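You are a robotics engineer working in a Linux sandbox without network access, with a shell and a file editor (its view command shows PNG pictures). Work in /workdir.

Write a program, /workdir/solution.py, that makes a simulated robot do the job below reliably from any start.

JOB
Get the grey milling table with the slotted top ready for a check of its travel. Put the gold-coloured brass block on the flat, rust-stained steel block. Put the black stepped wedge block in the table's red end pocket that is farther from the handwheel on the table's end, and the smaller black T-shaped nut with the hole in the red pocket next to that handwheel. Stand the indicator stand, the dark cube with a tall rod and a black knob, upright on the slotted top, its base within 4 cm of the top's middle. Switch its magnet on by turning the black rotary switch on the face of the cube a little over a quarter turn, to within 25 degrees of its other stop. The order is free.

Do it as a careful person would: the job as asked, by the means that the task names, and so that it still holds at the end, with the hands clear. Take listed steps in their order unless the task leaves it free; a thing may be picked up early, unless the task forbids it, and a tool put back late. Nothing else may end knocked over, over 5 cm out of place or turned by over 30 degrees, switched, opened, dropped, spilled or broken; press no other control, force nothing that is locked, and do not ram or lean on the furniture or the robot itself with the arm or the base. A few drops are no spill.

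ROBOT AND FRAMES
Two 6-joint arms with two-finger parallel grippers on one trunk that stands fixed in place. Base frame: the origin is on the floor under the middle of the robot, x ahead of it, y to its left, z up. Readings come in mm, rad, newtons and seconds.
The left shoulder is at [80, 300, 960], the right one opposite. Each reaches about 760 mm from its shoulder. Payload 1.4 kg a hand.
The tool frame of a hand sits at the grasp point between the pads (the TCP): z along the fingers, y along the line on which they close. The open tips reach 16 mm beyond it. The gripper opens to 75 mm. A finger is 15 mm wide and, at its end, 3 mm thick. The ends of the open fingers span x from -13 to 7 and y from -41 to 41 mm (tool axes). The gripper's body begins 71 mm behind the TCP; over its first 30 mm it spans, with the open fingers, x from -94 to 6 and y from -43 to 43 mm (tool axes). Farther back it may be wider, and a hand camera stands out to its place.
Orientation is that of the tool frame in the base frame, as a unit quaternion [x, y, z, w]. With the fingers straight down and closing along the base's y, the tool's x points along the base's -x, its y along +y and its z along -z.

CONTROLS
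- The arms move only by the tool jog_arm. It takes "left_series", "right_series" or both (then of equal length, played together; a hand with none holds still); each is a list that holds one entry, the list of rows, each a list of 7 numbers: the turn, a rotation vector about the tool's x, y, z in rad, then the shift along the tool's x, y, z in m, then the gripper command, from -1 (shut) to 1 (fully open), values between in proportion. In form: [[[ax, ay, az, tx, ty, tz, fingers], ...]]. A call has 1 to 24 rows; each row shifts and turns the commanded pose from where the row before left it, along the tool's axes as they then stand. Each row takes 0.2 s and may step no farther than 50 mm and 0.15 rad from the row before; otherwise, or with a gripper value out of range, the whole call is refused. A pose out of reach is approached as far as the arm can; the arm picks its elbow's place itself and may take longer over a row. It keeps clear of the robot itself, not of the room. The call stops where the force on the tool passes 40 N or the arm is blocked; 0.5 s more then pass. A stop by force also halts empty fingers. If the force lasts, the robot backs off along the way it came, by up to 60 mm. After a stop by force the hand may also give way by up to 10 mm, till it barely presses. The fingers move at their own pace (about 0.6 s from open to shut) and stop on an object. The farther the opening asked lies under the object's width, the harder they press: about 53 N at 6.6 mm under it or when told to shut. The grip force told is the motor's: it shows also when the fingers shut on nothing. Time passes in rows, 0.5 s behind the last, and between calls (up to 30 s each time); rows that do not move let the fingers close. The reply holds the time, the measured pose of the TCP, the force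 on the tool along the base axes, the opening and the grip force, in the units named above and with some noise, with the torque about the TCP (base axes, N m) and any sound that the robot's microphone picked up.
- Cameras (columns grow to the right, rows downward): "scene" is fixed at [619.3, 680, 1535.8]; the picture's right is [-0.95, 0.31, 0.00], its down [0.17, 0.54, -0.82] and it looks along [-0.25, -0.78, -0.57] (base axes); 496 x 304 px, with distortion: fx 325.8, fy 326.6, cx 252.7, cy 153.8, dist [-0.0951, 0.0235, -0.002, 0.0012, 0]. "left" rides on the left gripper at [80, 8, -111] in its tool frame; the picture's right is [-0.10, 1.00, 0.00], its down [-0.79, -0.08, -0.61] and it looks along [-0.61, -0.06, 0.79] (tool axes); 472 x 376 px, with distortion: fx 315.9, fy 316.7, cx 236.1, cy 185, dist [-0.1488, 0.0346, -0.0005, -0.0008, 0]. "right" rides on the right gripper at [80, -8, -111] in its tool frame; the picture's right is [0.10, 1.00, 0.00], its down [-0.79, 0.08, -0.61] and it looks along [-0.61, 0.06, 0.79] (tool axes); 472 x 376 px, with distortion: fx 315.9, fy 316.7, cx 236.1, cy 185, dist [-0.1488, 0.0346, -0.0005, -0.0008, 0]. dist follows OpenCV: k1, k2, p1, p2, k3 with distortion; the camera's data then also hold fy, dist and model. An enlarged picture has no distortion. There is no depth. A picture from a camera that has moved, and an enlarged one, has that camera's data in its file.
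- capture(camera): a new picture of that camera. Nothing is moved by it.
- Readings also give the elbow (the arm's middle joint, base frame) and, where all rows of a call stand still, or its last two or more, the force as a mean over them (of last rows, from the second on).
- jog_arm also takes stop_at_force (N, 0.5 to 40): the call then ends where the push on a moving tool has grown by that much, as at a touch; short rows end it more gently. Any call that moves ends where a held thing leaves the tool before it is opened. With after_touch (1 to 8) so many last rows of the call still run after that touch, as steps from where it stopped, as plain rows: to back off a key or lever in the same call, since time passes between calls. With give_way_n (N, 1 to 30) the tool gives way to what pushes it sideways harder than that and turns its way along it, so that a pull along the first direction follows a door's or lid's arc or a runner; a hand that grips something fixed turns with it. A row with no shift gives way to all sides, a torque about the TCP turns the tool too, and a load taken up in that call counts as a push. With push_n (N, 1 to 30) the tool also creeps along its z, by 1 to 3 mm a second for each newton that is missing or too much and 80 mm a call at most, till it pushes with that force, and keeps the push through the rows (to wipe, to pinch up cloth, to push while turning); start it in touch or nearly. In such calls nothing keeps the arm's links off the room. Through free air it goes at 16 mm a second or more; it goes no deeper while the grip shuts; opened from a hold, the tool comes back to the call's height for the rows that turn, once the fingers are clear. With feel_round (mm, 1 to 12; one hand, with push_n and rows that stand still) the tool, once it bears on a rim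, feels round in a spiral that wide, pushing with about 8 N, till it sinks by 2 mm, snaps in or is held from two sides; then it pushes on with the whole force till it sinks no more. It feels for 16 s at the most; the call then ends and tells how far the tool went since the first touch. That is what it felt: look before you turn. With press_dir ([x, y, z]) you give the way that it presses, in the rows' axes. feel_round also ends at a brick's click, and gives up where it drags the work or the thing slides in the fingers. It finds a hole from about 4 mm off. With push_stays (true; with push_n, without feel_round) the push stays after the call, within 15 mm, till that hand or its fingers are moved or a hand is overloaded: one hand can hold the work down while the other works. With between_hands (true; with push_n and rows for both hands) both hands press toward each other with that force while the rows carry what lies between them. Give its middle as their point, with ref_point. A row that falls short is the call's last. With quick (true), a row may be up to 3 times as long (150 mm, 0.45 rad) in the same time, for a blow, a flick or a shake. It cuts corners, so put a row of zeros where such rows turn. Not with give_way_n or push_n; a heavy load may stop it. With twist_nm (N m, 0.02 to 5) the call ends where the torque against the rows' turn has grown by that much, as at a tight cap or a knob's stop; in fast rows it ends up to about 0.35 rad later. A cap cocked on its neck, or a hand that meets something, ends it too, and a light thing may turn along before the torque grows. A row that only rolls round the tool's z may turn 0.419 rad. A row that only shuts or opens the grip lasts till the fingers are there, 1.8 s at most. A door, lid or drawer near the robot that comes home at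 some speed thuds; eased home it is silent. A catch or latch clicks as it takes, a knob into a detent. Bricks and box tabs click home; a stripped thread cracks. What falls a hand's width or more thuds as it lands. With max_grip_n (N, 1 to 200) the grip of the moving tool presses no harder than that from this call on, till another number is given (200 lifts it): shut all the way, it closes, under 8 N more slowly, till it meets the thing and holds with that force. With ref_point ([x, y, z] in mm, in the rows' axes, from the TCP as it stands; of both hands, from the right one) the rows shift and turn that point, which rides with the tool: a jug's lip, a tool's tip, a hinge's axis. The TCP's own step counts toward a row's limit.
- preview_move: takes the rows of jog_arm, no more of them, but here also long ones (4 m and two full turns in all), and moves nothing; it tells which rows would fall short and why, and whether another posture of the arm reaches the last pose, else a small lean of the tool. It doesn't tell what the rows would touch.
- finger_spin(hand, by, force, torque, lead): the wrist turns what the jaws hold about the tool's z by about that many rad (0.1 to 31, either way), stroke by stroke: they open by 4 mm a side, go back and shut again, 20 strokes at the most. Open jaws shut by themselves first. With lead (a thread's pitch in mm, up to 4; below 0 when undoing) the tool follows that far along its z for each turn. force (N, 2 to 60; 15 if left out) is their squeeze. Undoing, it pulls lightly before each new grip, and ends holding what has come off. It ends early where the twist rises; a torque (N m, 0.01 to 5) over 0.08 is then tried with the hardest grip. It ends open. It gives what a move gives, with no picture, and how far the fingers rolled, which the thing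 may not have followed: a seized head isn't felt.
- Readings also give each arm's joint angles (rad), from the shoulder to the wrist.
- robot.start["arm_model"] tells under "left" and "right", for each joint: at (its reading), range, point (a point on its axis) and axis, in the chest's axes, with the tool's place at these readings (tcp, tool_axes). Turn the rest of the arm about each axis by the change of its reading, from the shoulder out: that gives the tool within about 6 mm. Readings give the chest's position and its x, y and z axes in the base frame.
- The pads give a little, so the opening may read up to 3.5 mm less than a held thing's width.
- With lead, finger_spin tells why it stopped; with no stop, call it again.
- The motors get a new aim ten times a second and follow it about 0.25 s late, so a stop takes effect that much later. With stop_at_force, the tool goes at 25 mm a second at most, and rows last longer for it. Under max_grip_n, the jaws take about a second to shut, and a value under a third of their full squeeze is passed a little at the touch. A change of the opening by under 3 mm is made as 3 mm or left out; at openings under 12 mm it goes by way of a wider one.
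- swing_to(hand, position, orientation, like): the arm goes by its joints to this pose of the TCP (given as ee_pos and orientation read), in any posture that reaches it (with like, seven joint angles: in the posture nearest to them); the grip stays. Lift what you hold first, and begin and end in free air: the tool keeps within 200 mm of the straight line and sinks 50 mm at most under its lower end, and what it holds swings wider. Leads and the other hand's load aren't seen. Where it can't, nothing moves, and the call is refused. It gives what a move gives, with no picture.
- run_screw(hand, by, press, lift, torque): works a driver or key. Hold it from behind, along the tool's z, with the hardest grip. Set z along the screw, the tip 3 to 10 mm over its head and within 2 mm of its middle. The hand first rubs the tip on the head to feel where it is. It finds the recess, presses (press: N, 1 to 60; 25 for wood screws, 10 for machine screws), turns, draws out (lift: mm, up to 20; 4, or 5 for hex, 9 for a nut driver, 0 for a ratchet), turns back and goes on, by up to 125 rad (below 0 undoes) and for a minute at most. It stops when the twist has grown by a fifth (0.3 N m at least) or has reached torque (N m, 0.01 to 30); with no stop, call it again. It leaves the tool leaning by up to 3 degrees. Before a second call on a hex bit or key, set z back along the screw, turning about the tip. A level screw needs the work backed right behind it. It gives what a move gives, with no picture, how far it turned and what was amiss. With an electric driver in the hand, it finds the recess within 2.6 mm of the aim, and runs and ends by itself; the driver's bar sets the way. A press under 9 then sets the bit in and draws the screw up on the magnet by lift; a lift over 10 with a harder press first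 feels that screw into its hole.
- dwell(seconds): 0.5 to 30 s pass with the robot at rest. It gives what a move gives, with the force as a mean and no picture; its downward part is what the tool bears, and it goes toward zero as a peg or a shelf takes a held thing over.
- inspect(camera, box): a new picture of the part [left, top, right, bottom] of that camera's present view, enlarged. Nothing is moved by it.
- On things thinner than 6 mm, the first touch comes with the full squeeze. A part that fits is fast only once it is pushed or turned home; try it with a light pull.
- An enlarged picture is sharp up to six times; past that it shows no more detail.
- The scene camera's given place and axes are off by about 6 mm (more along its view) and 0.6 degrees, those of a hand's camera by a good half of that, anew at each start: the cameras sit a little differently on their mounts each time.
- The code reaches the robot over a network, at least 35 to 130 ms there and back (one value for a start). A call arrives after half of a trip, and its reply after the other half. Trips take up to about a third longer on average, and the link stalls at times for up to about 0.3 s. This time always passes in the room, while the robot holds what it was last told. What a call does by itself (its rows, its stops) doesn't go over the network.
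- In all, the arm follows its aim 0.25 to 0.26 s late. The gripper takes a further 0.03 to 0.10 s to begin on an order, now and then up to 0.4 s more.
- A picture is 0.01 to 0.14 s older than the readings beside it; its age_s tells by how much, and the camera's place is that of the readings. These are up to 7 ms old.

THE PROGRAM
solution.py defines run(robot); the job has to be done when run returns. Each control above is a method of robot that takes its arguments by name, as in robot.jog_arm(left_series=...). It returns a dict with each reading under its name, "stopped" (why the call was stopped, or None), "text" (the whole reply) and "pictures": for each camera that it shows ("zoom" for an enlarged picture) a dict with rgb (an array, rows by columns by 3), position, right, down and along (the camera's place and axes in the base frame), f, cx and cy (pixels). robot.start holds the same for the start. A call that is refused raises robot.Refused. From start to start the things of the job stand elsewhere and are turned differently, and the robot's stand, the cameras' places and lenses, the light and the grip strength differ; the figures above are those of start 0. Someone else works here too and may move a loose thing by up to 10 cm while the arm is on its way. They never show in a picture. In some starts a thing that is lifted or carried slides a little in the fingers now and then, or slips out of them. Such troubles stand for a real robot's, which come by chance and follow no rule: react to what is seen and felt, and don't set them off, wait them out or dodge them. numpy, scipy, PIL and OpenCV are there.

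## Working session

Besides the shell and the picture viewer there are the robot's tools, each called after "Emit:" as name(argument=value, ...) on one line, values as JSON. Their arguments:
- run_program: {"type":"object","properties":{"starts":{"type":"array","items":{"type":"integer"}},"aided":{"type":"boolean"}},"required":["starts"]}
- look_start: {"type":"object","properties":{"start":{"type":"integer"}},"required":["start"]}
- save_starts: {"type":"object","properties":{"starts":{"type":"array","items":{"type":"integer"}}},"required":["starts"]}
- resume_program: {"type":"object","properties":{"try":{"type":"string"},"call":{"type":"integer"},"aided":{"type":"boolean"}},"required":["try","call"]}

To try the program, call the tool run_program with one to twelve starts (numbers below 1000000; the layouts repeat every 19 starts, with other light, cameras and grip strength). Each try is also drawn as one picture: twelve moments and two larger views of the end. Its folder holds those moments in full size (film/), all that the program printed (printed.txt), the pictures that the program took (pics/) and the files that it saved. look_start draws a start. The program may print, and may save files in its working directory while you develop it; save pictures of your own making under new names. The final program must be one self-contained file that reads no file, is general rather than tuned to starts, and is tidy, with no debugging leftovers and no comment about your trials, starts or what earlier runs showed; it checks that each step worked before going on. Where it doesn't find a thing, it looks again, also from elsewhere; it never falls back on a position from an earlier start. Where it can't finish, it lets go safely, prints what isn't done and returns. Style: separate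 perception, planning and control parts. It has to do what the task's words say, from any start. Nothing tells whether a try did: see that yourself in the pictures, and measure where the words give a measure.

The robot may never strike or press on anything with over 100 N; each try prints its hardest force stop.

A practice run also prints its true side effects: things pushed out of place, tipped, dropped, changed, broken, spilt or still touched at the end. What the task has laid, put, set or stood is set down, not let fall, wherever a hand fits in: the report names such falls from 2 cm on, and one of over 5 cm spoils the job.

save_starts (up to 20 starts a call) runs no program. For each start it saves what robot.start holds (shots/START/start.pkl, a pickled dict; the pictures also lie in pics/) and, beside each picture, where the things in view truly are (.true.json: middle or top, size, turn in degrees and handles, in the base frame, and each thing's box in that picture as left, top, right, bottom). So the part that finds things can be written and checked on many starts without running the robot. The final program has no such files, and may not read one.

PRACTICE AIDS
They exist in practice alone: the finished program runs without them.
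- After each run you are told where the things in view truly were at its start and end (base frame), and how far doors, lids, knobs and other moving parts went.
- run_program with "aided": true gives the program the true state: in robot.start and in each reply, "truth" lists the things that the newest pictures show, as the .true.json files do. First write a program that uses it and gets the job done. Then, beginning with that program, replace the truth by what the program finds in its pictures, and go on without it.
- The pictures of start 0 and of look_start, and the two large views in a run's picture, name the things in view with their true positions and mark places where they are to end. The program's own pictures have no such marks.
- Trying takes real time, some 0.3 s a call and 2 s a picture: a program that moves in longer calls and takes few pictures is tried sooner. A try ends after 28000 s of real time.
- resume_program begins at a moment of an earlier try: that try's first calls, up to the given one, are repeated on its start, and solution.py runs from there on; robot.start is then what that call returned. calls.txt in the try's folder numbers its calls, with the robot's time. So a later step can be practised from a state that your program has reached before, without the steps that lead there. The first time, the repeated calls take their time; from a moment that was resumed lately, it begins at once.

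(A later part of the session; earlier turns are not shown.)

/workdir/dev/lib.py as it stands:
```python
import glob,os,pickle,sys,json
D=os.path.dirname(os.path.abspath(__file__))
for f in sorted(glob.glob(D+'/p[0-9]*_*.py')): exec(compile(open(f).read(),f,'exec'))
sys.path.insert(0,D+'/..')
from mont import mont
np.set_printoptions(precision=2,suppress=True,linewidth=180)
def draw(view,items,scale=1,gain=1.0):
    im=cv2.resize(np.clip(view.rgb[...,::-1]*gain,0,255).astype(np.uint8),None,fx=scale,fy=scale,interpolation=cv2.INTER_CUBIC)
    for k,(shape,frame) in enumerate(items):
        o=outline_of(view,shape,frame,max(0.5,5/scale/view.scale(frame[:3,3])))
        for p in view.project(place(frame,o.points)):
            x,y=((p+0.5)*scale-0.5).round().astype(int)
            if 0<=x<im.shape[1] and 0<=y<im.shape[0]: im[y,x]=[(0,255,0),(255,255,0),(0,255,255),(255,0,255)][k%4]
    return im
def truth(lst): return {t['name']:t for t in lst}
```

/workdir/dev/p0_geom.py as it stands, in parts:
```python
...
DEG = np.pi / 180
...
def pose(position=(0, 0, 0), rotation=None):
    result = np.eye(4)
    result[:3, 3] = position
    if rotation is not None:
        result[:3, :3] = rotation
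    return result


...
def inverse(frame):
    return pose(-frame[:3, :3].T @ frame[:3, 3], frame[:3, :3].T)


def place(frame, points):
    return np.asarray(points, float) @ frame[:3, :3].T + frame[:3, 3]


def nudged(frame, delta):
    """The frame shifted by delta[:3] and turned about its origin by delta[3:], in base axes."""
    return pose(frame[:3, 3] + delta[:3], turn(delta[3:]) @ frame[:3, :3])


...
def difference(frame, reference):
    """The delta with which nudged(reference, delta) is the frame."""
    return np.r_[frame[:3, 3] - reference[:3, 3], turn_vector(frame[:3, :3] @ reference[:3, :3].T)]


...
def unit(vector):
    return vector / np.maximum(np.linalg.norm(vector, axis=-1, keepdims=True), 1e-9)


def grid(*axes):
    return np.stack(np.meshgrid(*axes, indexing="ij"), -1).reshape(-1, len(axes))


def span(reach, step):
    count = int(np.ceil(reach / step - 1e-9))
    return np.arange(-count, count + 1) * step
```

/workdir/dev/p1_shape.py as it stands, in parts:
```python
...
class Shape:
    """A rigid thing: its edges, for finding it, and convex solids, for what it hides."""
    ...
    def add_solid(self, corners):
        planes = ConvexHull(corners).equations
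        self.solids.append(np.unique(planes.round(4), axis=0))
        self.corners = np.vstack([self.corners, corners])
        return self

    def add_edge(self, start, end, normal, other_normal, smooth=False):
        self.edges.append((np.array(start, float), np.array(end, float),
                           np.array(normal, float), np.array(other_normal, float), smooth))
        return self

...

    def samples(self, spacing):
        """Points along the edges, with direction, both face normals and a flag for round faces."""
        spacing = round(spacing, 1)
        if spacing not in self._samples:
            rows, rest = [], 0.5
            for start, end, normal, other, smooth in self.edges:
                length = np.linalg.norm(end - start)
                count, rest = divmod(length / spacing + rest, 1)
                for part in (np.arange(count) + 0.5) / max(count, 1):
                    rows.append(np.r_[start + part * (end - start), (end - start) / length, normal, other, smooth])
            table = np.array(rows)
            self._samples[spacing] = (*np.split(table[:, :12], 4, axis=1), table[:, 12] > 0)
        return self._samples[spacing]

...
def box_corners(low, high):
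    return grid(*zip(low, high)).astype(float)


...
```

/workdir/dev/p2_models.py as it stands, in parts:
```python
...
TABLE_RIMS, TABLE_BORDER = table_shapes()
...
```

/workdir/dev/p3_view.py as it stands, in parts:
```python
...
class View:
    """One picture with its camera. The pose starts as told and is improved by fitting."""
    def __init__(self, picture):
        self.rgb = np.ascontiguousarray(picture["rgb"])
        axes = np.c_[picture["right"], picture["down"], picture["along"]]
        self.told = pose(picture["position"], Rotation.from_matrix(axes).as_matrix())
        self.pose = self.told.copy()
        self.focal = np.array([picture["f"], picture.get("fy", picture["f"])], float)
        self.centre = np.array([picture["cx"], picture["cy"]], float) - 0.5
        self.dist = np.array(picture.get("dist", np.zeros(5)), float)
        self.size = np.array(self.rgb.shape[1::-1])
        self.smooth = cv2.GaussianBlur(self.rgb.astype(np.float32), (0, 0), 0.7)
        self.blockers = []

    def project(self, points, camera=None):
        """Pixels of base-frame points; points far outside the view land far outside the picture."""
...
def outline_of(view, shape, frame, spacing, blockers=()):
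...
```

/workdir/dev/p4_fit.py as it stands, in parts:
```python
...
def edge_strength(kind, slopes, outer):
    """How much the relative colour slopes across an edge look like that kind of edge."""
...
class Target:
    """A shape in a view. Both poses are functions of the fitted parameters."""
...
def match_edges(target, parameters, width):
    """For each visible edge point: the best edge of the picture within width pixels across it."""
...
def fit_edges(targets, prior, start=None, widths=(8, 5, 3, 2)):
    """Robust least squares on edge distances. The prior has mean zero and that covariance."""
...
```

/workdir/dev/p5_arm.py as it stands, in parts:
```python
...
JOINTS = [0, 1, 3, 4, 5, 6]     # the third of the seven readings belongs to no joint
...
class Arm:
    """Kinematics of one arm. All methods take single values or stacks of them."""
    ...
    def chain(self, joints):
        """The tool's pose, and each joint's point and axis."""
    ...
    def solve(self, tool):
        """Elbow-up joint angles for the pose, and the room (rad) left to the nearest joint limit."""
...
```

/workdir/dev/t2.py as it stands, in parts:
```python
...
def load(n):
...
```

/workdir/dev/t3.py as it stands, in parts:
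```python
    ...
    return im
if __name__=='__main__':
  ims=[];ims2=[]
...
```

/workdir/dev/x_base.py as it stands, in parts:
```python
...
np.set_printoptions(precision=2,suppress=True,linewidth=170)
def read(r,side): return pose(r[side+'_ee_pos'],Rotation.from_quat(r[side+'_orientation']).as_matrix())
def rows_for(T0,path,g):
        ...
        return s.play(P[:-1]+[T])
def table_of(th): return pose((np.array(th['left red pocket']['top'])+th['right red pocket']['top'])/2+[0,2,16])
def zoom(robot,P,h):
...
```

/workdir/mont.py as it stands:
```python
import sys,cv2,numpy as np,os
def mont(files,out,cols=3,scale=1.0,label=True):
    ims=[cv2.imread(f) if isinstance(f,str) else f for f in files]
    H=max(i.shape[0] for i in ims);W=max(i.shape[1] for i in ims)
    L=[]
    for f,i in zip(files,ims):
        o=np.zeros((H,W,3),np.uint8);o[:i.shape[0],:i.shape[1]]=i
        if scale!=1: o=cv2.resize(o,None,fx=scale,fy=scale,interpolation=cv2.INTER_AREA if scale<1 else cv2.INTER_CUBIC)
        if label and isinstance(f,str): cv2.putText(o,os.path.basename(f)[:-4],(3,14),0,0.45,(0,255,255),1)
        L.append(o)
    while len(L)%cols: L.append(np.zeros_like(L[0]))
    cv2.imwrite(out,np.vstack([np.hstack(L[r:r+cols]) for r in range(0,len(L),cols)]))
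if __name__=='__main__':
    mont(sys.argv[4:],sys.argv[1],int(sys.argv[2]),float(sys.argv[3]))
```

```bash
cd /workdir/dev; python3 - <<'E'
s=open('p1_shape.py').read()
s=s.replace('''    def samples(self''','''    def add_loft(self, rings):
        """Convex pieces between successive rings of four corners; only the long edges count."""
        rings = np.asarray(rings, float)
        for first, second in zip(rings, rings[1:]):
            faces = unit(np.cross(np.roll(second, -1, 0) - first, second - np.roll(first, -1, 0)))
            faces *= np.sign(((first - np.mean([first, second], (0, 1))) * faces).sum(1, keepdims=True))
            for i in range(4):
                self.add_edge(first[i], second[i], faces[i - 1], faces[i])
            self.add_solid(np.vstack([first, second]))
        return self

    def samples(self''')
open('p1_shape.py','w').write(s)
s=open('p3_view.py').read()
s=s.replace("        self.blockers = []\n","        self.blockers = []\n        self.maps = {}\n")
open('p3_view.py','w').write(s)
E
cat >> p4_fit.py <<'E'


DIRECTIONS = 16


def edge_maps(view, kind, clear, blur):
    """For inner and silhouette edges and each direction: how edge-like every pixel is, from 0 to 1."""
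    if (kind, clear, blur) not in view.maps:
        image = cv2.GaussianBlur(view.smooth, (0, 0), max(blur / 2, 0.3))
        level = cv2.GaussianBlur(view.smooth.mean(2), (0, 0), 4)[..., None] + 20
        across, down = (cv2.Sobel(image, -1, *order) / 8 / level for order in ((1, 0), (0, 1)))
        maps = np.zeros((2, DIRECTIONS, *(view.size[::-1] + 2)), np.float32)
        for index in range(DIRECTIONS):
            angle = 2 * np.pi * index / DIRECTIONS
            cos, sin = np.float32(np.cos(angle)), np.float32(np.sin(angle))
            sideways = edge_strength("any", down * cos - across * sin, False)
            for outer in (0, 1):
                strength = np.maximum(edge_strength(kind, across * cos + down * sin, outer) - sideways, 0)
                strength = strength ** 2 / (strength ** 2 + np.float32(clear) ** 2)
                maps[outer, index, 1:-1, 1:-1] = cv2.GaussianBlur(strength, (0, 0), blur)
        view.maps[kind, clear, blur] = maps
    return view.maps[kind, clear, blur]


def sweep(view, outline, points, kind, clear, blur):
    """The mean edge response for each of a stack of base-frame placements of the outline's points."""
    if not len(outline.points):
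        return np.zeros(len(points))
    pixels = np.clip(view.project(points) + 1.5, 0, view.size + 1).astype(np.intp)
    angles = np.arctan2(outline.normals[:, 1], outline.normals[:, 0])
    direction = np.round(angles * DIRECTIONS / (2 * np.pi)).astype(int) % DIRECTIONS
    maps = edge_maps(view, kind, clear, blur)
    return maps[outline.outer.astype(int), direction, pixels[..., 1], pixels[..., 0]].mean(-1)
E
cat > t6.py <<'E'
from lib import *
def read(r,side): return pose(r[side+'_ee_pos'],Rotation.from_quat(r[side+'_orientation']).as_matrix())
def table_of(th): return pose((np.array(th['left red pocket']['top'])+th['right red pocket']['top'])/2+[0,2,16])
CUTS=np.array([[16, -7.5, 3.5, 3.0], [-8, -25, 6, 7.0], [-58, -62, 10, 26.0]])
def fingers(opening,cuts=CUTS):
    s=Shape()
    for side in (-1,1):
        s.add_loft([[(lo,side*opening/2,z),(hi,side*opening/2,z),(hi,side*(opening/2+t),z),(lo,side*(opening/2+t),z)] for z,lo,hi,t in cuts])
    return s
BODY=Shape().add_solid(box_corners((-94,-64,-100),(10,64,-58)))
def aim(v,table,R=7):
    w=grid(span(R,0.6),span(R,0.6),span(R,1.5))*DEG; Rs=Rotation.from_rotvec(w).as_matrix()
    o=outline_of(v,TABLE_RIMS,table,8.0); P=place(inverse(v.told),place(table,o.points))
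    sc=sweep(v,o,place(v.told,P@Rs),'rim',0.05,2.0)
    return np.r_[0,0,0,v.told[:3,:3]@w[sc.argmax()]]
if __name__=='__main__':
  for n in (19,15):
    s,log=pickle.load(open(f'../runs/006_start{n}/log.pkl','rb')); th=truth(s['truth']); table=table_of(th); out=[]; ims=[]
    F=fingers(75)
    for side,T,r,p in log:
        v=View(p); Tr=read(r,side); v.blockers=[(F,Tr),(BODY,Tr)]; d=aim(v,table)
        mount=inverse(Tr)@v.told
        v.blockers=[(F,nudged(v.told,d)@inverse(mount)),(BODY,nudged(v.told,d)@inverse(mount))]
        f=fit_edges([Target(v,TABLE_RIMS,lambda p:table,lambda p:nudged(v.told,p),'rim',0.05),Target(v,TABLE_BORDER,lambda p:table,lambda p:nudged(v.told,p),'any',0.05)],np.r_[12,12,12,.1,.1,.1],d,(16,12,8,5,3,2))
        e=difference(v.pose@inverse(mount),Tr); sd=np.sqrt(np.diag(f.covariance))
        if n==19: print(side[0],e[:3].round(1),(e[3:]/DEG).round(1),'sd',sd[:3].round(1),(sd[3:]/DEG).round(1),np.round(f.support,2),'cmd',difference(Tr,T)[:3].round(0))
        out.append(dict(side=side,cmd=T,r=r,told=v.told,cam=v.pose,cov=f.covariance,sup=f.support[0],mount=mount))
        ims.append(draw(v,[(TABLE_RIMS,table),(TABLE_BORDER,table)]))
    pickle.dump((s,out),open(f'cal{n}.pkl','wb'))
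E
time python3 t6.py
```

```text
l [-0.9  2.7 -4.6] [ 2.6 -0.7 -0.9] sd [0.7 0.6 1.2] [0.1 0.2 0.1] [0.84 0.62] cmd [-3.  4. -1.]
l [ 1.6  0.  -3.6] [ 2.5 -0.2 -1.2] sd [0.7 0.9 1.3] [0.1 0.2 0.2] [0.88 0.87] cmd [-3.  4. -1.]
l [ 3.3 -0.7 -3.5] [ 3.3 -0.6 -1. ] sd [1.9 2.9 1.5] [0.1 0.2 0.4] [0.76 0.78] cmd [-3.  4. -1.]
l [-1.6  0.5 -6.3] [ 2.8 -1.3 -1. ] sd [2.6 7.2 3.4] [0.3 0.3 0.5] [0.91 0.52] cmd [-1. -1. -1.]
l [ 1.4  0.4 -9.3] [ 2.8 -1.5 -1.3] sd [1.9 3.1 1.6] [0.1 0.2 0.4] [0.8  0.73] cmd [-0.  5.  3.]
l [-0.2  1.5 -4.6] [ 2.7 -1.5 -0.4] sd [2.  7.  3.2] [0.3 0.4 0.3] [0.83 0.46] cmd [ 1. -1.  2.]
l [-0.4  2.  -6.5] [ 2.4 -1.4 -1. ] sd [0.9 4.2 1.6] [0.2 0.3 0.2] [0.82 0.48] cmd [1. 3. 1.]
l [ 0.5  2.6 -9.4] [ 2.8 -1.7 -1. ] sd [1.8 5.9 2.3] [0.3 0.3 0.4] [0.87 0.47] cmd [ 1.  0. -4.]
l [-0.  -2.4 -4.9] [ 2.7 -1.  -1.1] sd [1.6 1.  1. ] [0.1 0.1 0.2] [0.77 0.69] cmd [-1. -1. -1.]
l [ 2.5  2.4 -8.3] [ 2.8 -1.8 -0.7] sd [2.7 8.3 2.8] [0.3 0.4 0.4] [0.71 0.54] cmd [-1.  4. -1.]
l [-1.5  0.  -5.3] [ 2.5 -1.  -1. ] sd [1.5 4.7 2.3] [0.2 0.3 0.2] [0.86 0.51] cmd [-1.  0.  1.]
l [ 0.8  1.1 -8.8] [ 3.6 -1.1 -1. ] sd [2.6 5.4 2.3] [0.2 0.2 0.5] [0.85 0.65] cmd [-1.  4.  4.]
l [ 0.7 -2.1 -2.9] [ 2.8 -0.5 -1. ] sd [1.7 1.4 1.2] [0.1 0.1 0.3] [0.77 0.76] cmd [-0.  0. -0.]
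l [ 0.2  0.  -5.8] [ 2.7 -1.3 -0.6] sd [2.2 1.  1.4] [0.1 0.1 0.2] [0.76 0.62] cmd [-1.  4. -1.]
l [ 1.3 -2.2 -7.9] [ 3.7 -1.8 -0.5] sd [2.8 1.7 2. ] [0.1 0.2 0.3] [0.6  0.58] cmd [1. 2. 2.]
l [-1.2 -2.4 -6.1] [ 2.9 -1.1 -1.1] sd [1.2 1.1 0.9] [0.1 0.1 0.2] [0.8  0.69] cmd [-0. -3. -3.]
l [-2.5 -0.6 -2.4] [ 1.6 -1.2 -0.3] sd [ 6.6 10.5  3.1] [0.3 0.3 0.9] [0.68 0.57] cmd [-0. -1. -3.]
l [ 1.3 -1.  -6.2] [ 2.6 -1.  -0.2] sd [3.2 1.5 1.7] [0.1 0.2 0.3] [0.62 0.5 ] cmd [ 2. -1.  1.]
l [-1.3 -3.1 -7. ] [ 2.6 -1.1 -1. ] sd [0.6 2.4 0.9] [0.1 0.2 0.1] [0.83 0.56] cmd [-2. -0.  4.]
l [ 1.1  0.5 -7.8] [ 3.3 -0.8 -0.4] sd [1.  3.5 1.2] [0.2 0.2 0.2] [0.85 0.4 ] cmd [ 0. -0. -7.]
l [-2.6 -0.3 -7.3] [ 2.3 -1.6 -1. ] sd [2.2 6.  2.7] [0.3 0.3 0.5] [0.89 0.44] cmd [  2.  -1. -10.]
l [-0.8  1.  -7.8] [ 2.7 -1.7 -0.8] sd [2.4 7.2 3.3] [0.3 0.4 0.4] [0.9  0.51] cmd [ 2. -2. -0.]
r [ 0.2  8.3 -3. ] [3.2 1.  2.5] sd [10.1  8.3  4.2] [0.3 0.4 1.6] [0.5  0.52] cmd [-1.  0.  2.]
r [-0.5 -1.1 -1.5] [ 0.7  1.9 -1.9] sd [0.6 2.5 2.3] [0.2 0.3 0.2] [0.83 0.9 ] cmd [ 1. -2.  1.]
r [-3.7 -1.  -1.8] [ 0.8  2.3 -1.6] sd [0.5 1.4 0.8] [0.1 0.1 0.2] [0.75 0.7 ] cmd [-2. -1.  4.]
r [-3.   2.1  1.6] [ 2.5  1.7 -1.5] sd [1.9 1.3 1.8] [0.1 0.2 0.3] [0.78 0.59] cmd [ 3. -0. -1.]
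r [-0.   3.8  1.3] [ 1.1  1.1 -2.4] sd [1.2 3.3 2.5] [0.3 0.4 0.3] [0.92 0.62] cmd [-1. -1. -0.]
r [-1.4  3.1 -1.1] [ 1.3  0.1 -2.1] sd [0.7 2.  1.9] [0.2 0.2 0.2] [0.87 0.81] cmd [-1. -1. -1.]
r [-4.3  3.1 -1.9] [ 2.5  1.1 -1.7] sd [1.1 1.9 1.9] [0.2 0.3 0.3] [0.9  0.74] cmd [-1.  0. -2.]
r [-1.4 -1.3 -4. ] [ 0.4  1.7 -1.1] sd [2.2 2.4 2.6] [0.2 0.3 0.3] [0.91 0.85] cmd [-1. -2. -1.]
r [ 0.   6.1 -1.3] [ 0.8  0.7 -2.2] sd [1.2 4.3 2.6] [0.3 0.4 0.4] [0.87 0.67] cmd [-1.  3. -0.]
r [ 0.2  0.1 -1.1] [ 0.2  1.6 -2.1] sd [1.1 2.1 3.3] [0.2 0.3 0.3] [0.87 0.9 ] cmd [ 1. -3. -1.]
r [-3.7  0.3 -3.4] [ 0.9  1.5 -1.4] sd [1.4 3.5 2.4] [0.2 0.3 0.4] [0.82 0.79] cmd [ 0.  2. -3.]
r [-2.9 -3.6  1.1] [ 1.6  2.1 -1.5] sd [1.7 4.6 3. ] [0.3 0.3 0.3] [0.81 0.76] cmd [-1.  0.  1.]
r [-7.8  0.  -1.7] [ 1.7  0.9 -1.2] sd [2.3 1.7 2.4] [0.1 0.3 0.3] [0.82 0.71] cmd [-1.  0.  1.]
r [-4.7  3.9 -3.7] [ 1.5  0.6 -1.5] sd [1.8 1.5 2. ] [0.1 0.2 0.2] [0.81 0.75] cmd [-0.  0. -2.]
r [-2.2  3.4 -2.9] [ 1.6  1.1 -1.3] sd [1.7 3.1 2.5] [0.2 0.3 0.4] [0.88 0.64] cmd [-2. -1. -5.]
r [-4.   6.5 -1.6] [ 3.   2.1 -0.8] sd [1.5 7.5 2.2] [0.2 0.4 0.3] [0.66 0.6 ] cmd [-3.  2. -2.]
r [-2.8 -3.9 -3.1] [ 1.1  1.7 -1.6] sd [1.8 4.6 3.3] [0.4 0.4 0.3] [0.84 0.82] cmd [-1. -0.  1.]
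r [-1.3 -1.1 -3.5] [ 0.4  1.8 -1.7] sd [1.  2.1 2.1] [0.2 0.2 0.3] [0.88 0.87] cmd [-0. -2.  2.]
r [-2.   5.6 -3. ] [ 1.3  1.  -0.9] sd [2.4 5.  2.6] [0.2 0.3 0.5] [0.86 0.59] cmd [-1.  2. -0.]
r [-4.   2.7  0.3] [ 1.9  1.  -2.1] sd [0.8 1.3 2.4] [0.1 0.3 0.2] [0.87 0.88] cmd [-2.  0. -0.]
r [-0.6 -0.7 -4.5] [ 0.4  1.7 -0.8] sd [1.5 1.8 2.4] [0.2 0.3 0.2] [0.88 0.83] cmd [ 2.  0. -2.]
r [-2.   2.7 -0.2] [ 1.7  2.2 -1.4] sd [2.5 3.3 1.4] [0.1 0.1 0.5] [0.62 0.61] cmd [2. 1. 3.]
real	1m44.073s
user	1m8.291s
sys	0m35.795s
```

```bash
cd /workdir/dev; cat > t7.py <<'E'
from t6 import *
def gravity(arm,q):
    T,P,A=arm.chain(q)
    coms=[(P[1]+P[2])/2,(P[2]+P[3])/2,(P[3]+P[4])/2,P[4],place(T,[-44,0,-110])]
    ms=[1.4,1.0,0.45,0.4,0.7]; tau=np.zeros(6)
    for j in range(1,6):
        for k in range(j-1,5): tau[j]+=A[j]@np.cross(coms[k]-P[j],[0,0,-9.81*ms[k]])/1000
    return tau
def design(arm,o,parts):
    q=np.array(o['r'][o['side']+'_joint angles'])[JOINTS]; T,P,A=arm.chain(q); c=o['told'][:3,3]
    J=np.vstack([np.cross(A,c-P).T,A.T]); cols=[];sd=[]
    R=T[:3,:3]; tau=gravity(arm,q)
    if 'off' in parts: cols.append(J); sd+=[2*DEG]*6
    if 'mount' in parts: M=np.zeros((6,6)); M[:3,:3]=R; M[3:,3:]=R; cols.append(M); sd+=[3]*3+[0.3*DEG]*3
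    if 'baset' in parts: cols.append(np.eye(6)[:,:3]); sd+=[15]*3
    if 'baser' in parts: cols.append(np.vstack([np.cross(np.eye(3),c-[450,0,1000]).T,np.eye(3)])); sd+=[2*DEG]*3
    if 'grav' in parts: cols.append((J*tau)[:,1:]); sd+=[0.3*DEG,0.3*DEG,1*DEG,1*DEG,1*DEG]
    if 'sign' in parts: cols.append((J*np.tanh(tau/0.1))[:,1:]); sd+=[0.5*DEG]*5
    if 'gain' in parts: cols.append(J*(q-[0,0.4,1.2,0.8,1.57,0])); sd+=[0.02]*6
    if 'sin' in parts: cols.append(J*np.sin(q)); cols.append(J*np.cos(q)); sd+=[1*DEG]*12
    if 'back' in parts:
        qc=arm.solve(o['cmd'])[0]; cols.append(J*np.tanh((qc-q)/0.002)); sd+=[0.3*DEG]*6
    return np.hstack(cols),np.array(sd)
def fitm(arm,obs,parts,show=False):
    D=[design(arm,o,parts) for o in obs]; sd=D[0][1]; ys=[difference(o['cam'],o['told']) for o in obs]
    Ws=[np.linalg.inv(o['cov']/4+np.diag(np.r_[[.3]*3,[.05*DEG]*3]**2)) for o in obs]; w=np.ones(len(obs))
    for it in range(5):
        H=np.diag(1/sd**2)+sum(k*A.T@W@A for (A,_),W,k in zip(D,Ws,w)); b=sum(k*A.T@W@y for (A,_),W,y,k in zip(D,Ws,ys,w)); x=np.linalg.solve(H,b)
        res=np.array([y-A@x for (A,_),y in zip(D,ys)]); chi=np.array([r@W@r for r,W in zip(res,Ws)]); w=1/(1+(chi/np.median(chi)/3)**2)
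    if show: print('   ',np.where(sd<1,x/DEG,x).round(2))
    return np.median(chi),np.median(np.abs(res[:,:3]),0),np.median(np.abs(res[:,3:]),0)/DEG
if __name__=='__main__':
  for n in (19,15):
    s,out=pickle.load(open(f'cal{n}.pkl','rb'))
    for side in ('left','right'):
        arm=Arm(s,side); obs=[o for o in out if o['side']==side and o['sup']>0.58]; print(n,side,len(obs))
        for parts in (['off','mount'],['off','mount','baset'],['off','mount','baset','baser'],['off','mount','grav'],['off','mount','sign'],['off','mount','gain'],['off','mount','back'],['off','mount','grav','sign'],['off','mount','baset','baser','grav','sign'],['off','mount','baset','baser','grav','sign','gain','back']):
            c,a,b=fitm(arm,obs,parts,len(parts)==8 and n==19); print('  %.1f'%c,a,b,' '.join(parts[2:]))
E
python3 t7.py
```

```text
19 left 22
  39.7 [1.01 1.13 1.14] [0.14 0.13 0.26] 
  38.6 [0.72 0.99 1.08] [0.17 0.13 0.26] baset
  15.5 [0.44 0.84 0.45] [0.08 0.07 0.14] baset baser
  36.7 [0.66 1.06 1.16] [0.13 0.11 0.26] grav
  40.8 [1.05 1.07 1.24] [0.14 0.13 0.25] sign
  36.8 [1.02 1.19 1.13] [0.1  0.11 0.14] gain
  25.8 [0.9  0.99 1.15] [0.14 0.16 0.17] back
  36.8 [0.63 1.08 1.14] [0.13 0.12 0.26] grav sign
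  9.0 [0.49 0.84 0.52] [0.07 0.05 0.12] baset baser grav sign
    [-0.    0.76 -0.24  1.1   0.99 -1.73  0.48 -3.15  2.28  0.21  0.31  0.11  2.31 -0.94  6.25 -0.   -1.38 -0.1   0.01  0.03 -0.07  0.33 -0.    0.05 -0.01  0.07  0.23 -0.    0.2
  0.22 -0.07 -0.29  0.27  0.   -0.16 -0.04 -0.03 -0.01 -0.05 -0.07]
  1.7 [0.43 0.69 0.39] [0.04 0.07 0.07] baset baser grav sign gain back
19 right 21
  37.3 [0.53 1.21 1.05] [0.17 0.13 0.12] 
  27.4 [0.52 0.96 1.02] [0.11 0.15 0.15] baset
  7.7 [0.59 1.1  0.78] [0.12 0.12 0.07] baset baser
  30.3 [0.44 1.21 1.1 ] [0.17 0.15 0.15] grav
  38.4 [0.49 1.32 1.11] [0.13 0.14 0.13] sign
  33.6 [0.56 1.01 1.1 ] [0.15 0.13 0.16] gain
  27.8 [0.77 1.24 1.15] [0.18 0.11 0.18] back
  29.5 [0.5  1.24 1.04] [0.16 0.15 0.15] grav sign
  9.0 [0.65 1.24 0.58] [0.09 0.09 0.12] baset baser grav sign
    [-0.4   0.33  0.05  0.78 -0.89  2.4   0.51  0.87 -3.15  0.12 -0.12  0.03  4.71  0.91  3.83 -0.17 -0.93 -0.07  0.01  0.11 -0.02  0.51 -0.    0.02  0.    0.05  0.1  -0.    0.03
  0.09 -0.17 -0.15 -0.03 -0.02 -0.14  0.01 -0.02 -0.02 -0.01 -0.04]
  3.4 [0.54 1.18 0.6 ] [0.08 0.1  0.1 ] baset baser grav sign gain back
15 left 21
  65.0 [1.7  2.   2.17] [0.17 0.35 0.23] 
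  28.5 [0.56 1.03 1.27] [0.12 0.09 0.18] baset
  10.7 [0.48 0.59 0.83] [0.08 0.11 0.13] baset baser
  43.3 [1.64 1.36 1.72] [0.15 0.29 0.25] grav
  60.6 [1.81 2.11 2.06] [0.15 0.31 0.27] sign
  32.3 [1.4  0.96 1.81] [0.14 0.26 0.18] gain
  60.9 [1.72 2.19 2.16] [0.18 0.36 0.22] back
  42.9 [1.63 1.35 1.71] [0.15 0.28 0.24] grav sign
  9.5 [0.3  0.57 1.08] [0.05 0.08 0.12] baset baser grav sign
  2.1 [0.64 0.62 0.8 ] [0.06 0.08 0.11] baset baser grav sign gain back
15 right 22
  101.6 [2.42 2.45 2.55] [0.27 0.37 0.24] 
  17.5 [0.78 1.09 0.78] [0.13 0.07 0.19] baset
  12.1 [0.87 1.16 0.49] [0.14 0.09 0.22] baset baser
  68.9 [1.63 2.64 3.02] [0.29 0.47 0.25] grav
  94.3 [1.94 2.2  3.13] [0.3  0.35 0.26] sign
  60.6 [1.99 2.74 2.59] [0.2  0.37 0.35] gain
  66.4 [2.13 2.21 2.57] [0.37 0.36 0.34] back
  68.7 [1.56 2.54 3.19] [0.26 0.47 0.26] grav sign
  7.9 [1.   1.75 0.63] [0.14 0.08 0.23] baset baser grav sign
  5.9 [0.69 1.29 0.71] [0.11 0.13 0.17] baset baser grav sign gain back
```

```bash
cd /workdir/dev; cat > t8.py <<'E'
from t6 import *
from t2 import crop
ZS=np.array([15.5,6,-10,-30,-56.])
def fing(opening,c):
    s=fingers(opening,c); z,lo,hi,t=c[0]
    for side in (-1,1):
        s.add_edge((lo,side*opening/2,z),(hi,side*opening/2,z),Z,-side*Y)
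        s.add_edge((hi,side*opening/2,z),(hi,side*(opening/2+t),z),Z,X)
    return s
cuts=np.c_[ZS,[np.interp(-z,-CUTS[:,0],CUTS[:,1]) for z in ZS],[np.interp(-z,-CUTS[:,0],CUTS[:,2]) for z in ZS],[np.interp(-z,-CUTS[:,0],CUTS[:,3]) for z in ZS]]
items=[]
for n in range(19):
    s=pickle.load(open(f'../shots/{n}/start.pkl','rb'))
    for side in ('left','right'):
        v=View(s['pictures'][side]); items.append([v,inverse(read(s,side))@v.told,np.zeros(6),side])
print(np.mean([i[1][:3,3] for i in items[::2]],0),np.std([i[1][:3,3] for i in items[::2]],0),np.mean([i[1][:3,3] for i in items[1::2]],0))
PLATE=Shape().add_solid(box_corners((-94,-64,-100),(12,64,-60)))
for it in range(5):
    F=fing(75,cuts); rows=[];rhs=[];wts=[]; H=np.eye(15)*1e-1; b=np.zeros(15)
    for item in items:
        v,M,d,side=item; v.blockers=[(PLATE,np.eye(4))]
        t=Target(v,F,lambda p:np.eye(4),lambda p:nudged(M,p),'any',0.03)
        f=fit_edges([t],np.r_[2.5,2.5,2.5,.005,.005,.005],d,(10,8,5,3) if it==0 else (6,4,3)); item[2]=d=f.parameters; item.append(f.support[0]); del item[4:-1]
        P,N,found,w=match_edges(t,d,5 if it<3 else 3); e=((v.project(P)-found)*N).sum(1)
        W=np.stack([np.interp(-P[:,2],-ZS,np.eye(5)[k]) for k in range(5)],1)
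        islo=np.abs(P[:,0]-W@cuts[:,1])<.01; ishi=np.abs(P[:,0]-W@cuts[:,2])<.01; isout=np.abs(np.abs(P[:,1])-37.5-W@cuts[:,3])<.01
        gx=((v.project(P+X)-v.project(P))*N).sum(1); gy=((v.project(P+Y)-v.project(P))*N).sum(1)*np.sign(P[:,1])
        Js=np.hstack([W*(gx*islo)[:,None],W*(gx*ishi)[:,None],W*(gy*isout)[:,None]])
        sd=np.r_[2.5,2.5,2.5,.005,.005,.005]
        Jc=np.stack([((v.project(P,nudged(M,d+np.eye(6)[k]*sd[k]*1e-3))-v.project(P))*N).sum(1)/sd[k]/1e-3 for k in range(6)],1)
        w=w/(1+(e/(3 if it<2 else 1.2))**2)**2/2.25
        Hcc=Jc.T@(Jc*w[:,None])+np.diag(1/sd**2); Hsc=Js.T@(Jc*w[:,None]); bc=Jc.T@(w*e)+d/sd**2
        H+=Js.T@(Js*w[:,None])-Hsc@np.linalg.solve(Hcc,Hsc.T); b+=Js.T@(w*e)-Hsc@np.linalg.solve(Hcc,bc)
    cuts[:,1:]-=np.linalg.solve(H,b).reshape(3,5).T
    D=np.array([i[2] for i in items]); print(cuts[:,1:].T.ravel().round(1),np.mean([i[4] for i in items]).round(2)); 
for k in (0,1): print(D[k::2,:3].mean(0),D[k::2,:3].std(0),D[k::2,3:].mean(0)/DEG,D[k::2,3:].std(0)/DEG)
print(np.round([i[4] for i in items],2))
F=fing(75,cuts)
mont([draw(i[0],[(F,np.eye(4))],2,1.5)[240:640,0:944] for i in (items[0],items[3])],'../v/a.png',1)
E
time python3 t8.py
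```

```text
[  80.16    7.98 -110.15] [0.63 0.45 0.49] [  80.13   -7.88 -111.45]
[ -6.4 -14.8 -26.1 -38.3 -60.5   4.4   4.9   6.4   8.5  11.    3.3   4.7   6.8  14.7  24. ] 0.49Traceback (most recent call last):
  File "/workdir/dev/t8.py", line 21, in <module>
    v,M,d,side=item; v.blockers=[(PLATE,np.eye(4))]
    ^^^^^^^^^^
ValueError: too many values to unpack (expected 4)

real	0m3.418s
user	0m2.510s
sys	0m1.030s
```

View /workdir/v/a.png

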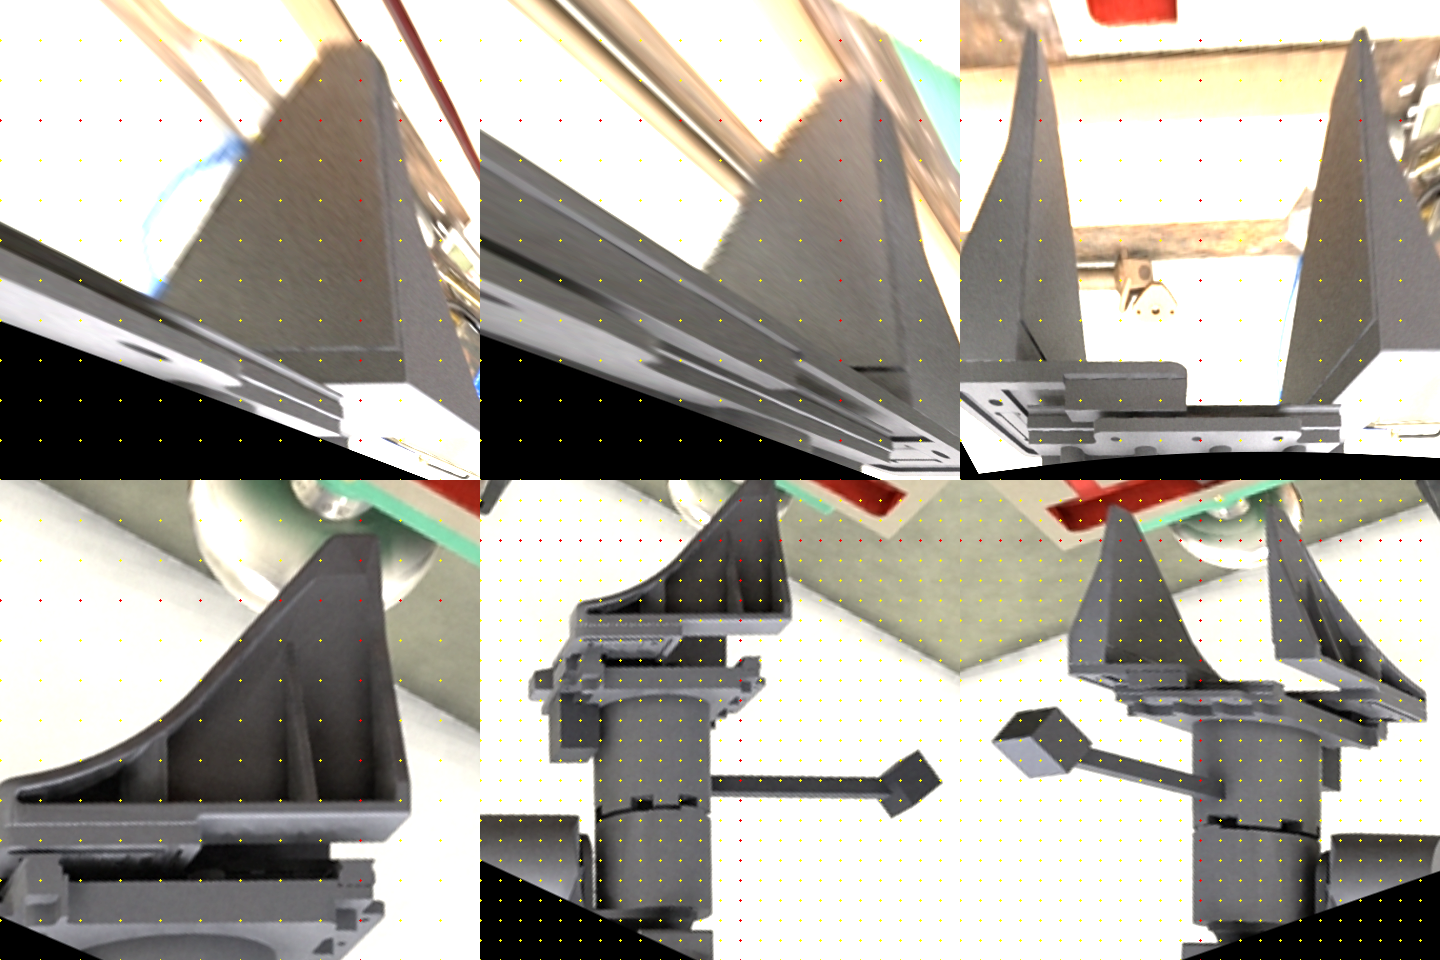

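```bash
cd /workdir/dev; sed -i 's/v,M,d,side=item; /v,M,d,side=item[:4]; /' t8.py; time python3 t8.py
```

```text
[  80.16    7.98 -110.15] [0.63 0.45 0.49] [  80.13   -7.88 -111.45]
[ -6.4 -14.8 -26.1 -38.3 -60.5   4.4   4.9   6.4   8.5  11.    3.3   4.7   6.8  14.7  24. ] 0.49
[ -5.9 -14.8 -26.  -37.8 -60.5   4.9   5.1   6.4   8.6  11.3   3.1   4.8   6.3  14.3  23.8] 0.59
[ -5.9 -14.8 -26.  -37.8 -60.5   5.1   5.1   6.4   8.6  11.3   3.    4.8   6.3  14.2  23.8] 0.6
[ -5.9 -14.8 -26.  -37.8 -60.5   5.1   5.1   6.4   8.6  11.3   2.9   4.8   6.3  14.1  23.8] 0.61
[ -5.8 -14.8 -26.  -37.8 -60.5   5.2   5.2   6.4   8.7  11.4   2.8   4.8   6.3  14.   23.8] 0.62
[-0.24 -0.04 -0.8 ] [2.92 1.33 4.01] [-0.39 -0.02 -0.08] [0.15 0.1  0.06]
[0.18 1.06 0.93] [1.46 1.75 2.35] [ 0.25 -0.01  0.04] [0.19 0.12 0.07]
[0.68 0.71 0.64 0.72 0.64 0.65 0.61 0.69 0.72 0.62 0.67 0.71 0.65 0.44 0.36 0.68 0.63 0.72 0.61 0.74 0.67 0.42 0.66 0.68 0.66 0.65 0.67 0.67 0.64 0.38 0.61 0.65 0.66 0.7  0.63
 0.44 0.61 0.18]
real	0m7.064s
user	0m6.483s
sys	0m0.757s
```

View /workdir/v/a.png

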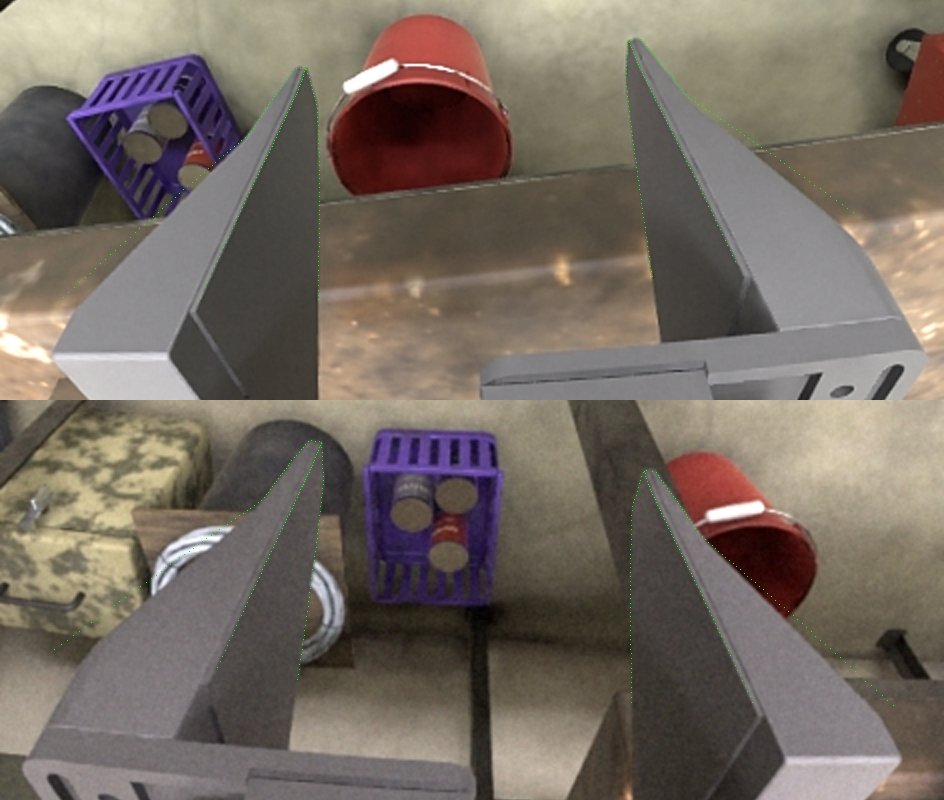

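```bash
cd /workdir/dev; python3 - <<'E'
s=open('t8.py').read()
s=s.replace("ZS=np.array([15.5,6,-10,-30,-56.])","ZS=np.array([15.5,6,-10,-25,-45.])")
s=s.replace("items=[]","cuts[:,1:]=np.array([[-5.8,-14.8,-26,-35,-50],[5,5.2,6.4,8,10],[2.8,4.8,6.3,11,16]]).T\nitems=[]")
s=s.replace("        t=Target(v,F","""        if it<3:
            v.pose=M; o=outline_of(v,F,np.eye(4),1.5); sh=grid(*[span(8,1.0)]*3)
            sc=sweep(v,o,o.points-sh[:,None],'any',0.03,1.5)-0.0005*(sh**2).sum(1); d=np.r_[sh[sc.argmax()],0,0,0]
        t=Target(v,F""").replace("(10,8,5,3) if it==0 else (6,4,3)","(5,4,3,2)").replace("range(5):\n    F","range(7):\n    F")
s=s.replace("mont([","""print(cuts.round(1).tolist())
for n in (19,15):
  s,log=pickle.load(open(f'../runs/006_start{n}/log.pkl','rb'))
  for side in ('left','right'):
    D=[]
    for sd,T,r,p in [l for l in log if l[0]==side][:10]:
        v=View(p); M=inverse(read(r,side))@v.told; v.pose=M; v.blockers=[(PLATE,np.eye(4))]; o=outline_of(v,F,np.eye(4),1.5); sh=grid(*[span(8,1.0)]*3)
        sc=sweep(v,o,o.points-sh[:,None],'any',0.03,1.5)-0.0005*(sh**2).sum(1); d=np.r_[sh[sc.argmax()],0,0,0]
        f=fit_edges([Target(v,F,lambda p:np.eye(4),lambda p:nudged(M,p),'any',0.03)],np.r_[2.5,2.5,2.5,.005,.005,.005],d,(5,4,3,2)); D.append(np.r_[v.pose[:3,3],f.parameters[3:]/DEG,f.support,M[:3,3]])
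    print(n,side,np.mean(D,0),np.std(D,0))
mont([""")
open('t8.py','w').write(s)
E
time python3 t8.py
```

```text
[  80.16    7.98 -110.15] [0.63 0.45 0.49] [  80.13   -7.88 -111.45]
[ -5.6 -14.7 -25.8 -34.7 -50.    5.2   5.3   6.6   8.2  10.3   2.9   4.8   6.3  10.2  16.1] 0.76
[ -5.5 -14.6 -25.7 -34.6 -50.    5.1   5.3   6.6   8.3  10.3   2.9   4.8   6.3  10.1  16.1] 0.78
[ -5.4 -14.6 -25.7 -34.7 -50.    5.2   5.3   6.6   8.3  10.3   2.9   4.8   6.3  10.   16.2] 0.79
[ -5.4 -14.6 -25.7 -34.7 -50.    5.3   5.3   6.6   8.3  10.3   2.9   4.8   6.3  10.   16.2] 0.78
[ -5.4 -14.6 -25.7 -34.7 -50.    5.3   5.3   6.6   8.3  10.3   2.8   4.8   6.3  10.   16.2] 0.78
[ -5.4 -14.6 -25.7 -34.7 -50.    5.3   5.3   6.6   8.3  10.3   2.8   4.8   6.3  10.   16.2] 0.78
[ -5.5 -14.6 -25.7 -34.7 -50.    5.3   5.3   6.6   8.3  10.3   2.8   4.8   6.3  10.   16.2] 0.78
[-0.27  0.31 -0.57] [3.34 1.42 4.1 ] [-0.28 -0.02 -0.07] [0.15 0.1  0.09]
[0.28 0.99 0.99] [1.7  2.63 2.64] [0.16 0.01 0.05] [0.18 0.09 0.07]
[0.82 0.83 0.77 0.82 0.79 0.8  0.75 0.81 0.85 0.71 0.8  0.84 0.77 0.77 0.79 0.78 0.76 0.85 0.74 0.86 0.81 0.81 0.8  0.82 0.8  0.8  0.83 0.77 0.75 0.56 0.73 0.76 0.79 0.82 0.76
 0.77 0.76 0.79]
[[15.5, -5.5, 5.3, 2.8], [6.0, -14.6, 5.3, 4.8], [-10.0, -25.7, 6.6, 6.3], [-25.0, -34.7, 8.3, 10.0], [-45.0, -50.0, 10.3, 16.2]]
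19 left [  80.44    4.45 -107.38    0.03    0.19    0.14    0.87   80.55    7.47 -110.25] [0.06 0.18 0.05 0.06 0.02 0.02 0.05 0.4  0.21 0.26]
19 right [  79.68   -6.6  -111.06    0.17    0.      0.07    0.78   80.07   -7.56 -111.58] [0.06 0.21 0.2  0.05 0.03 0.06 0.09 0.27 0.32 0.25]
15 left [  82.66   11.03 -113.16   -0.28    0.04   -0.07    0.85   80.67    8.01 -109.96] [0.11 0.18 0.1  0.06 0.02 0.06 0.05 0.23 0.33 0.2 ]
15 right [  78.79   -8.16 -111.79    0.29   -0.07    0.01    0.82   79.85   -8.04 -111.68] [0.17 0.14 0.16 0.07 0.04 0.04 0.07 0.19 0.37 0.32]
real	1m32.051s
user	1m11.318s
sys	0m20.802s
```

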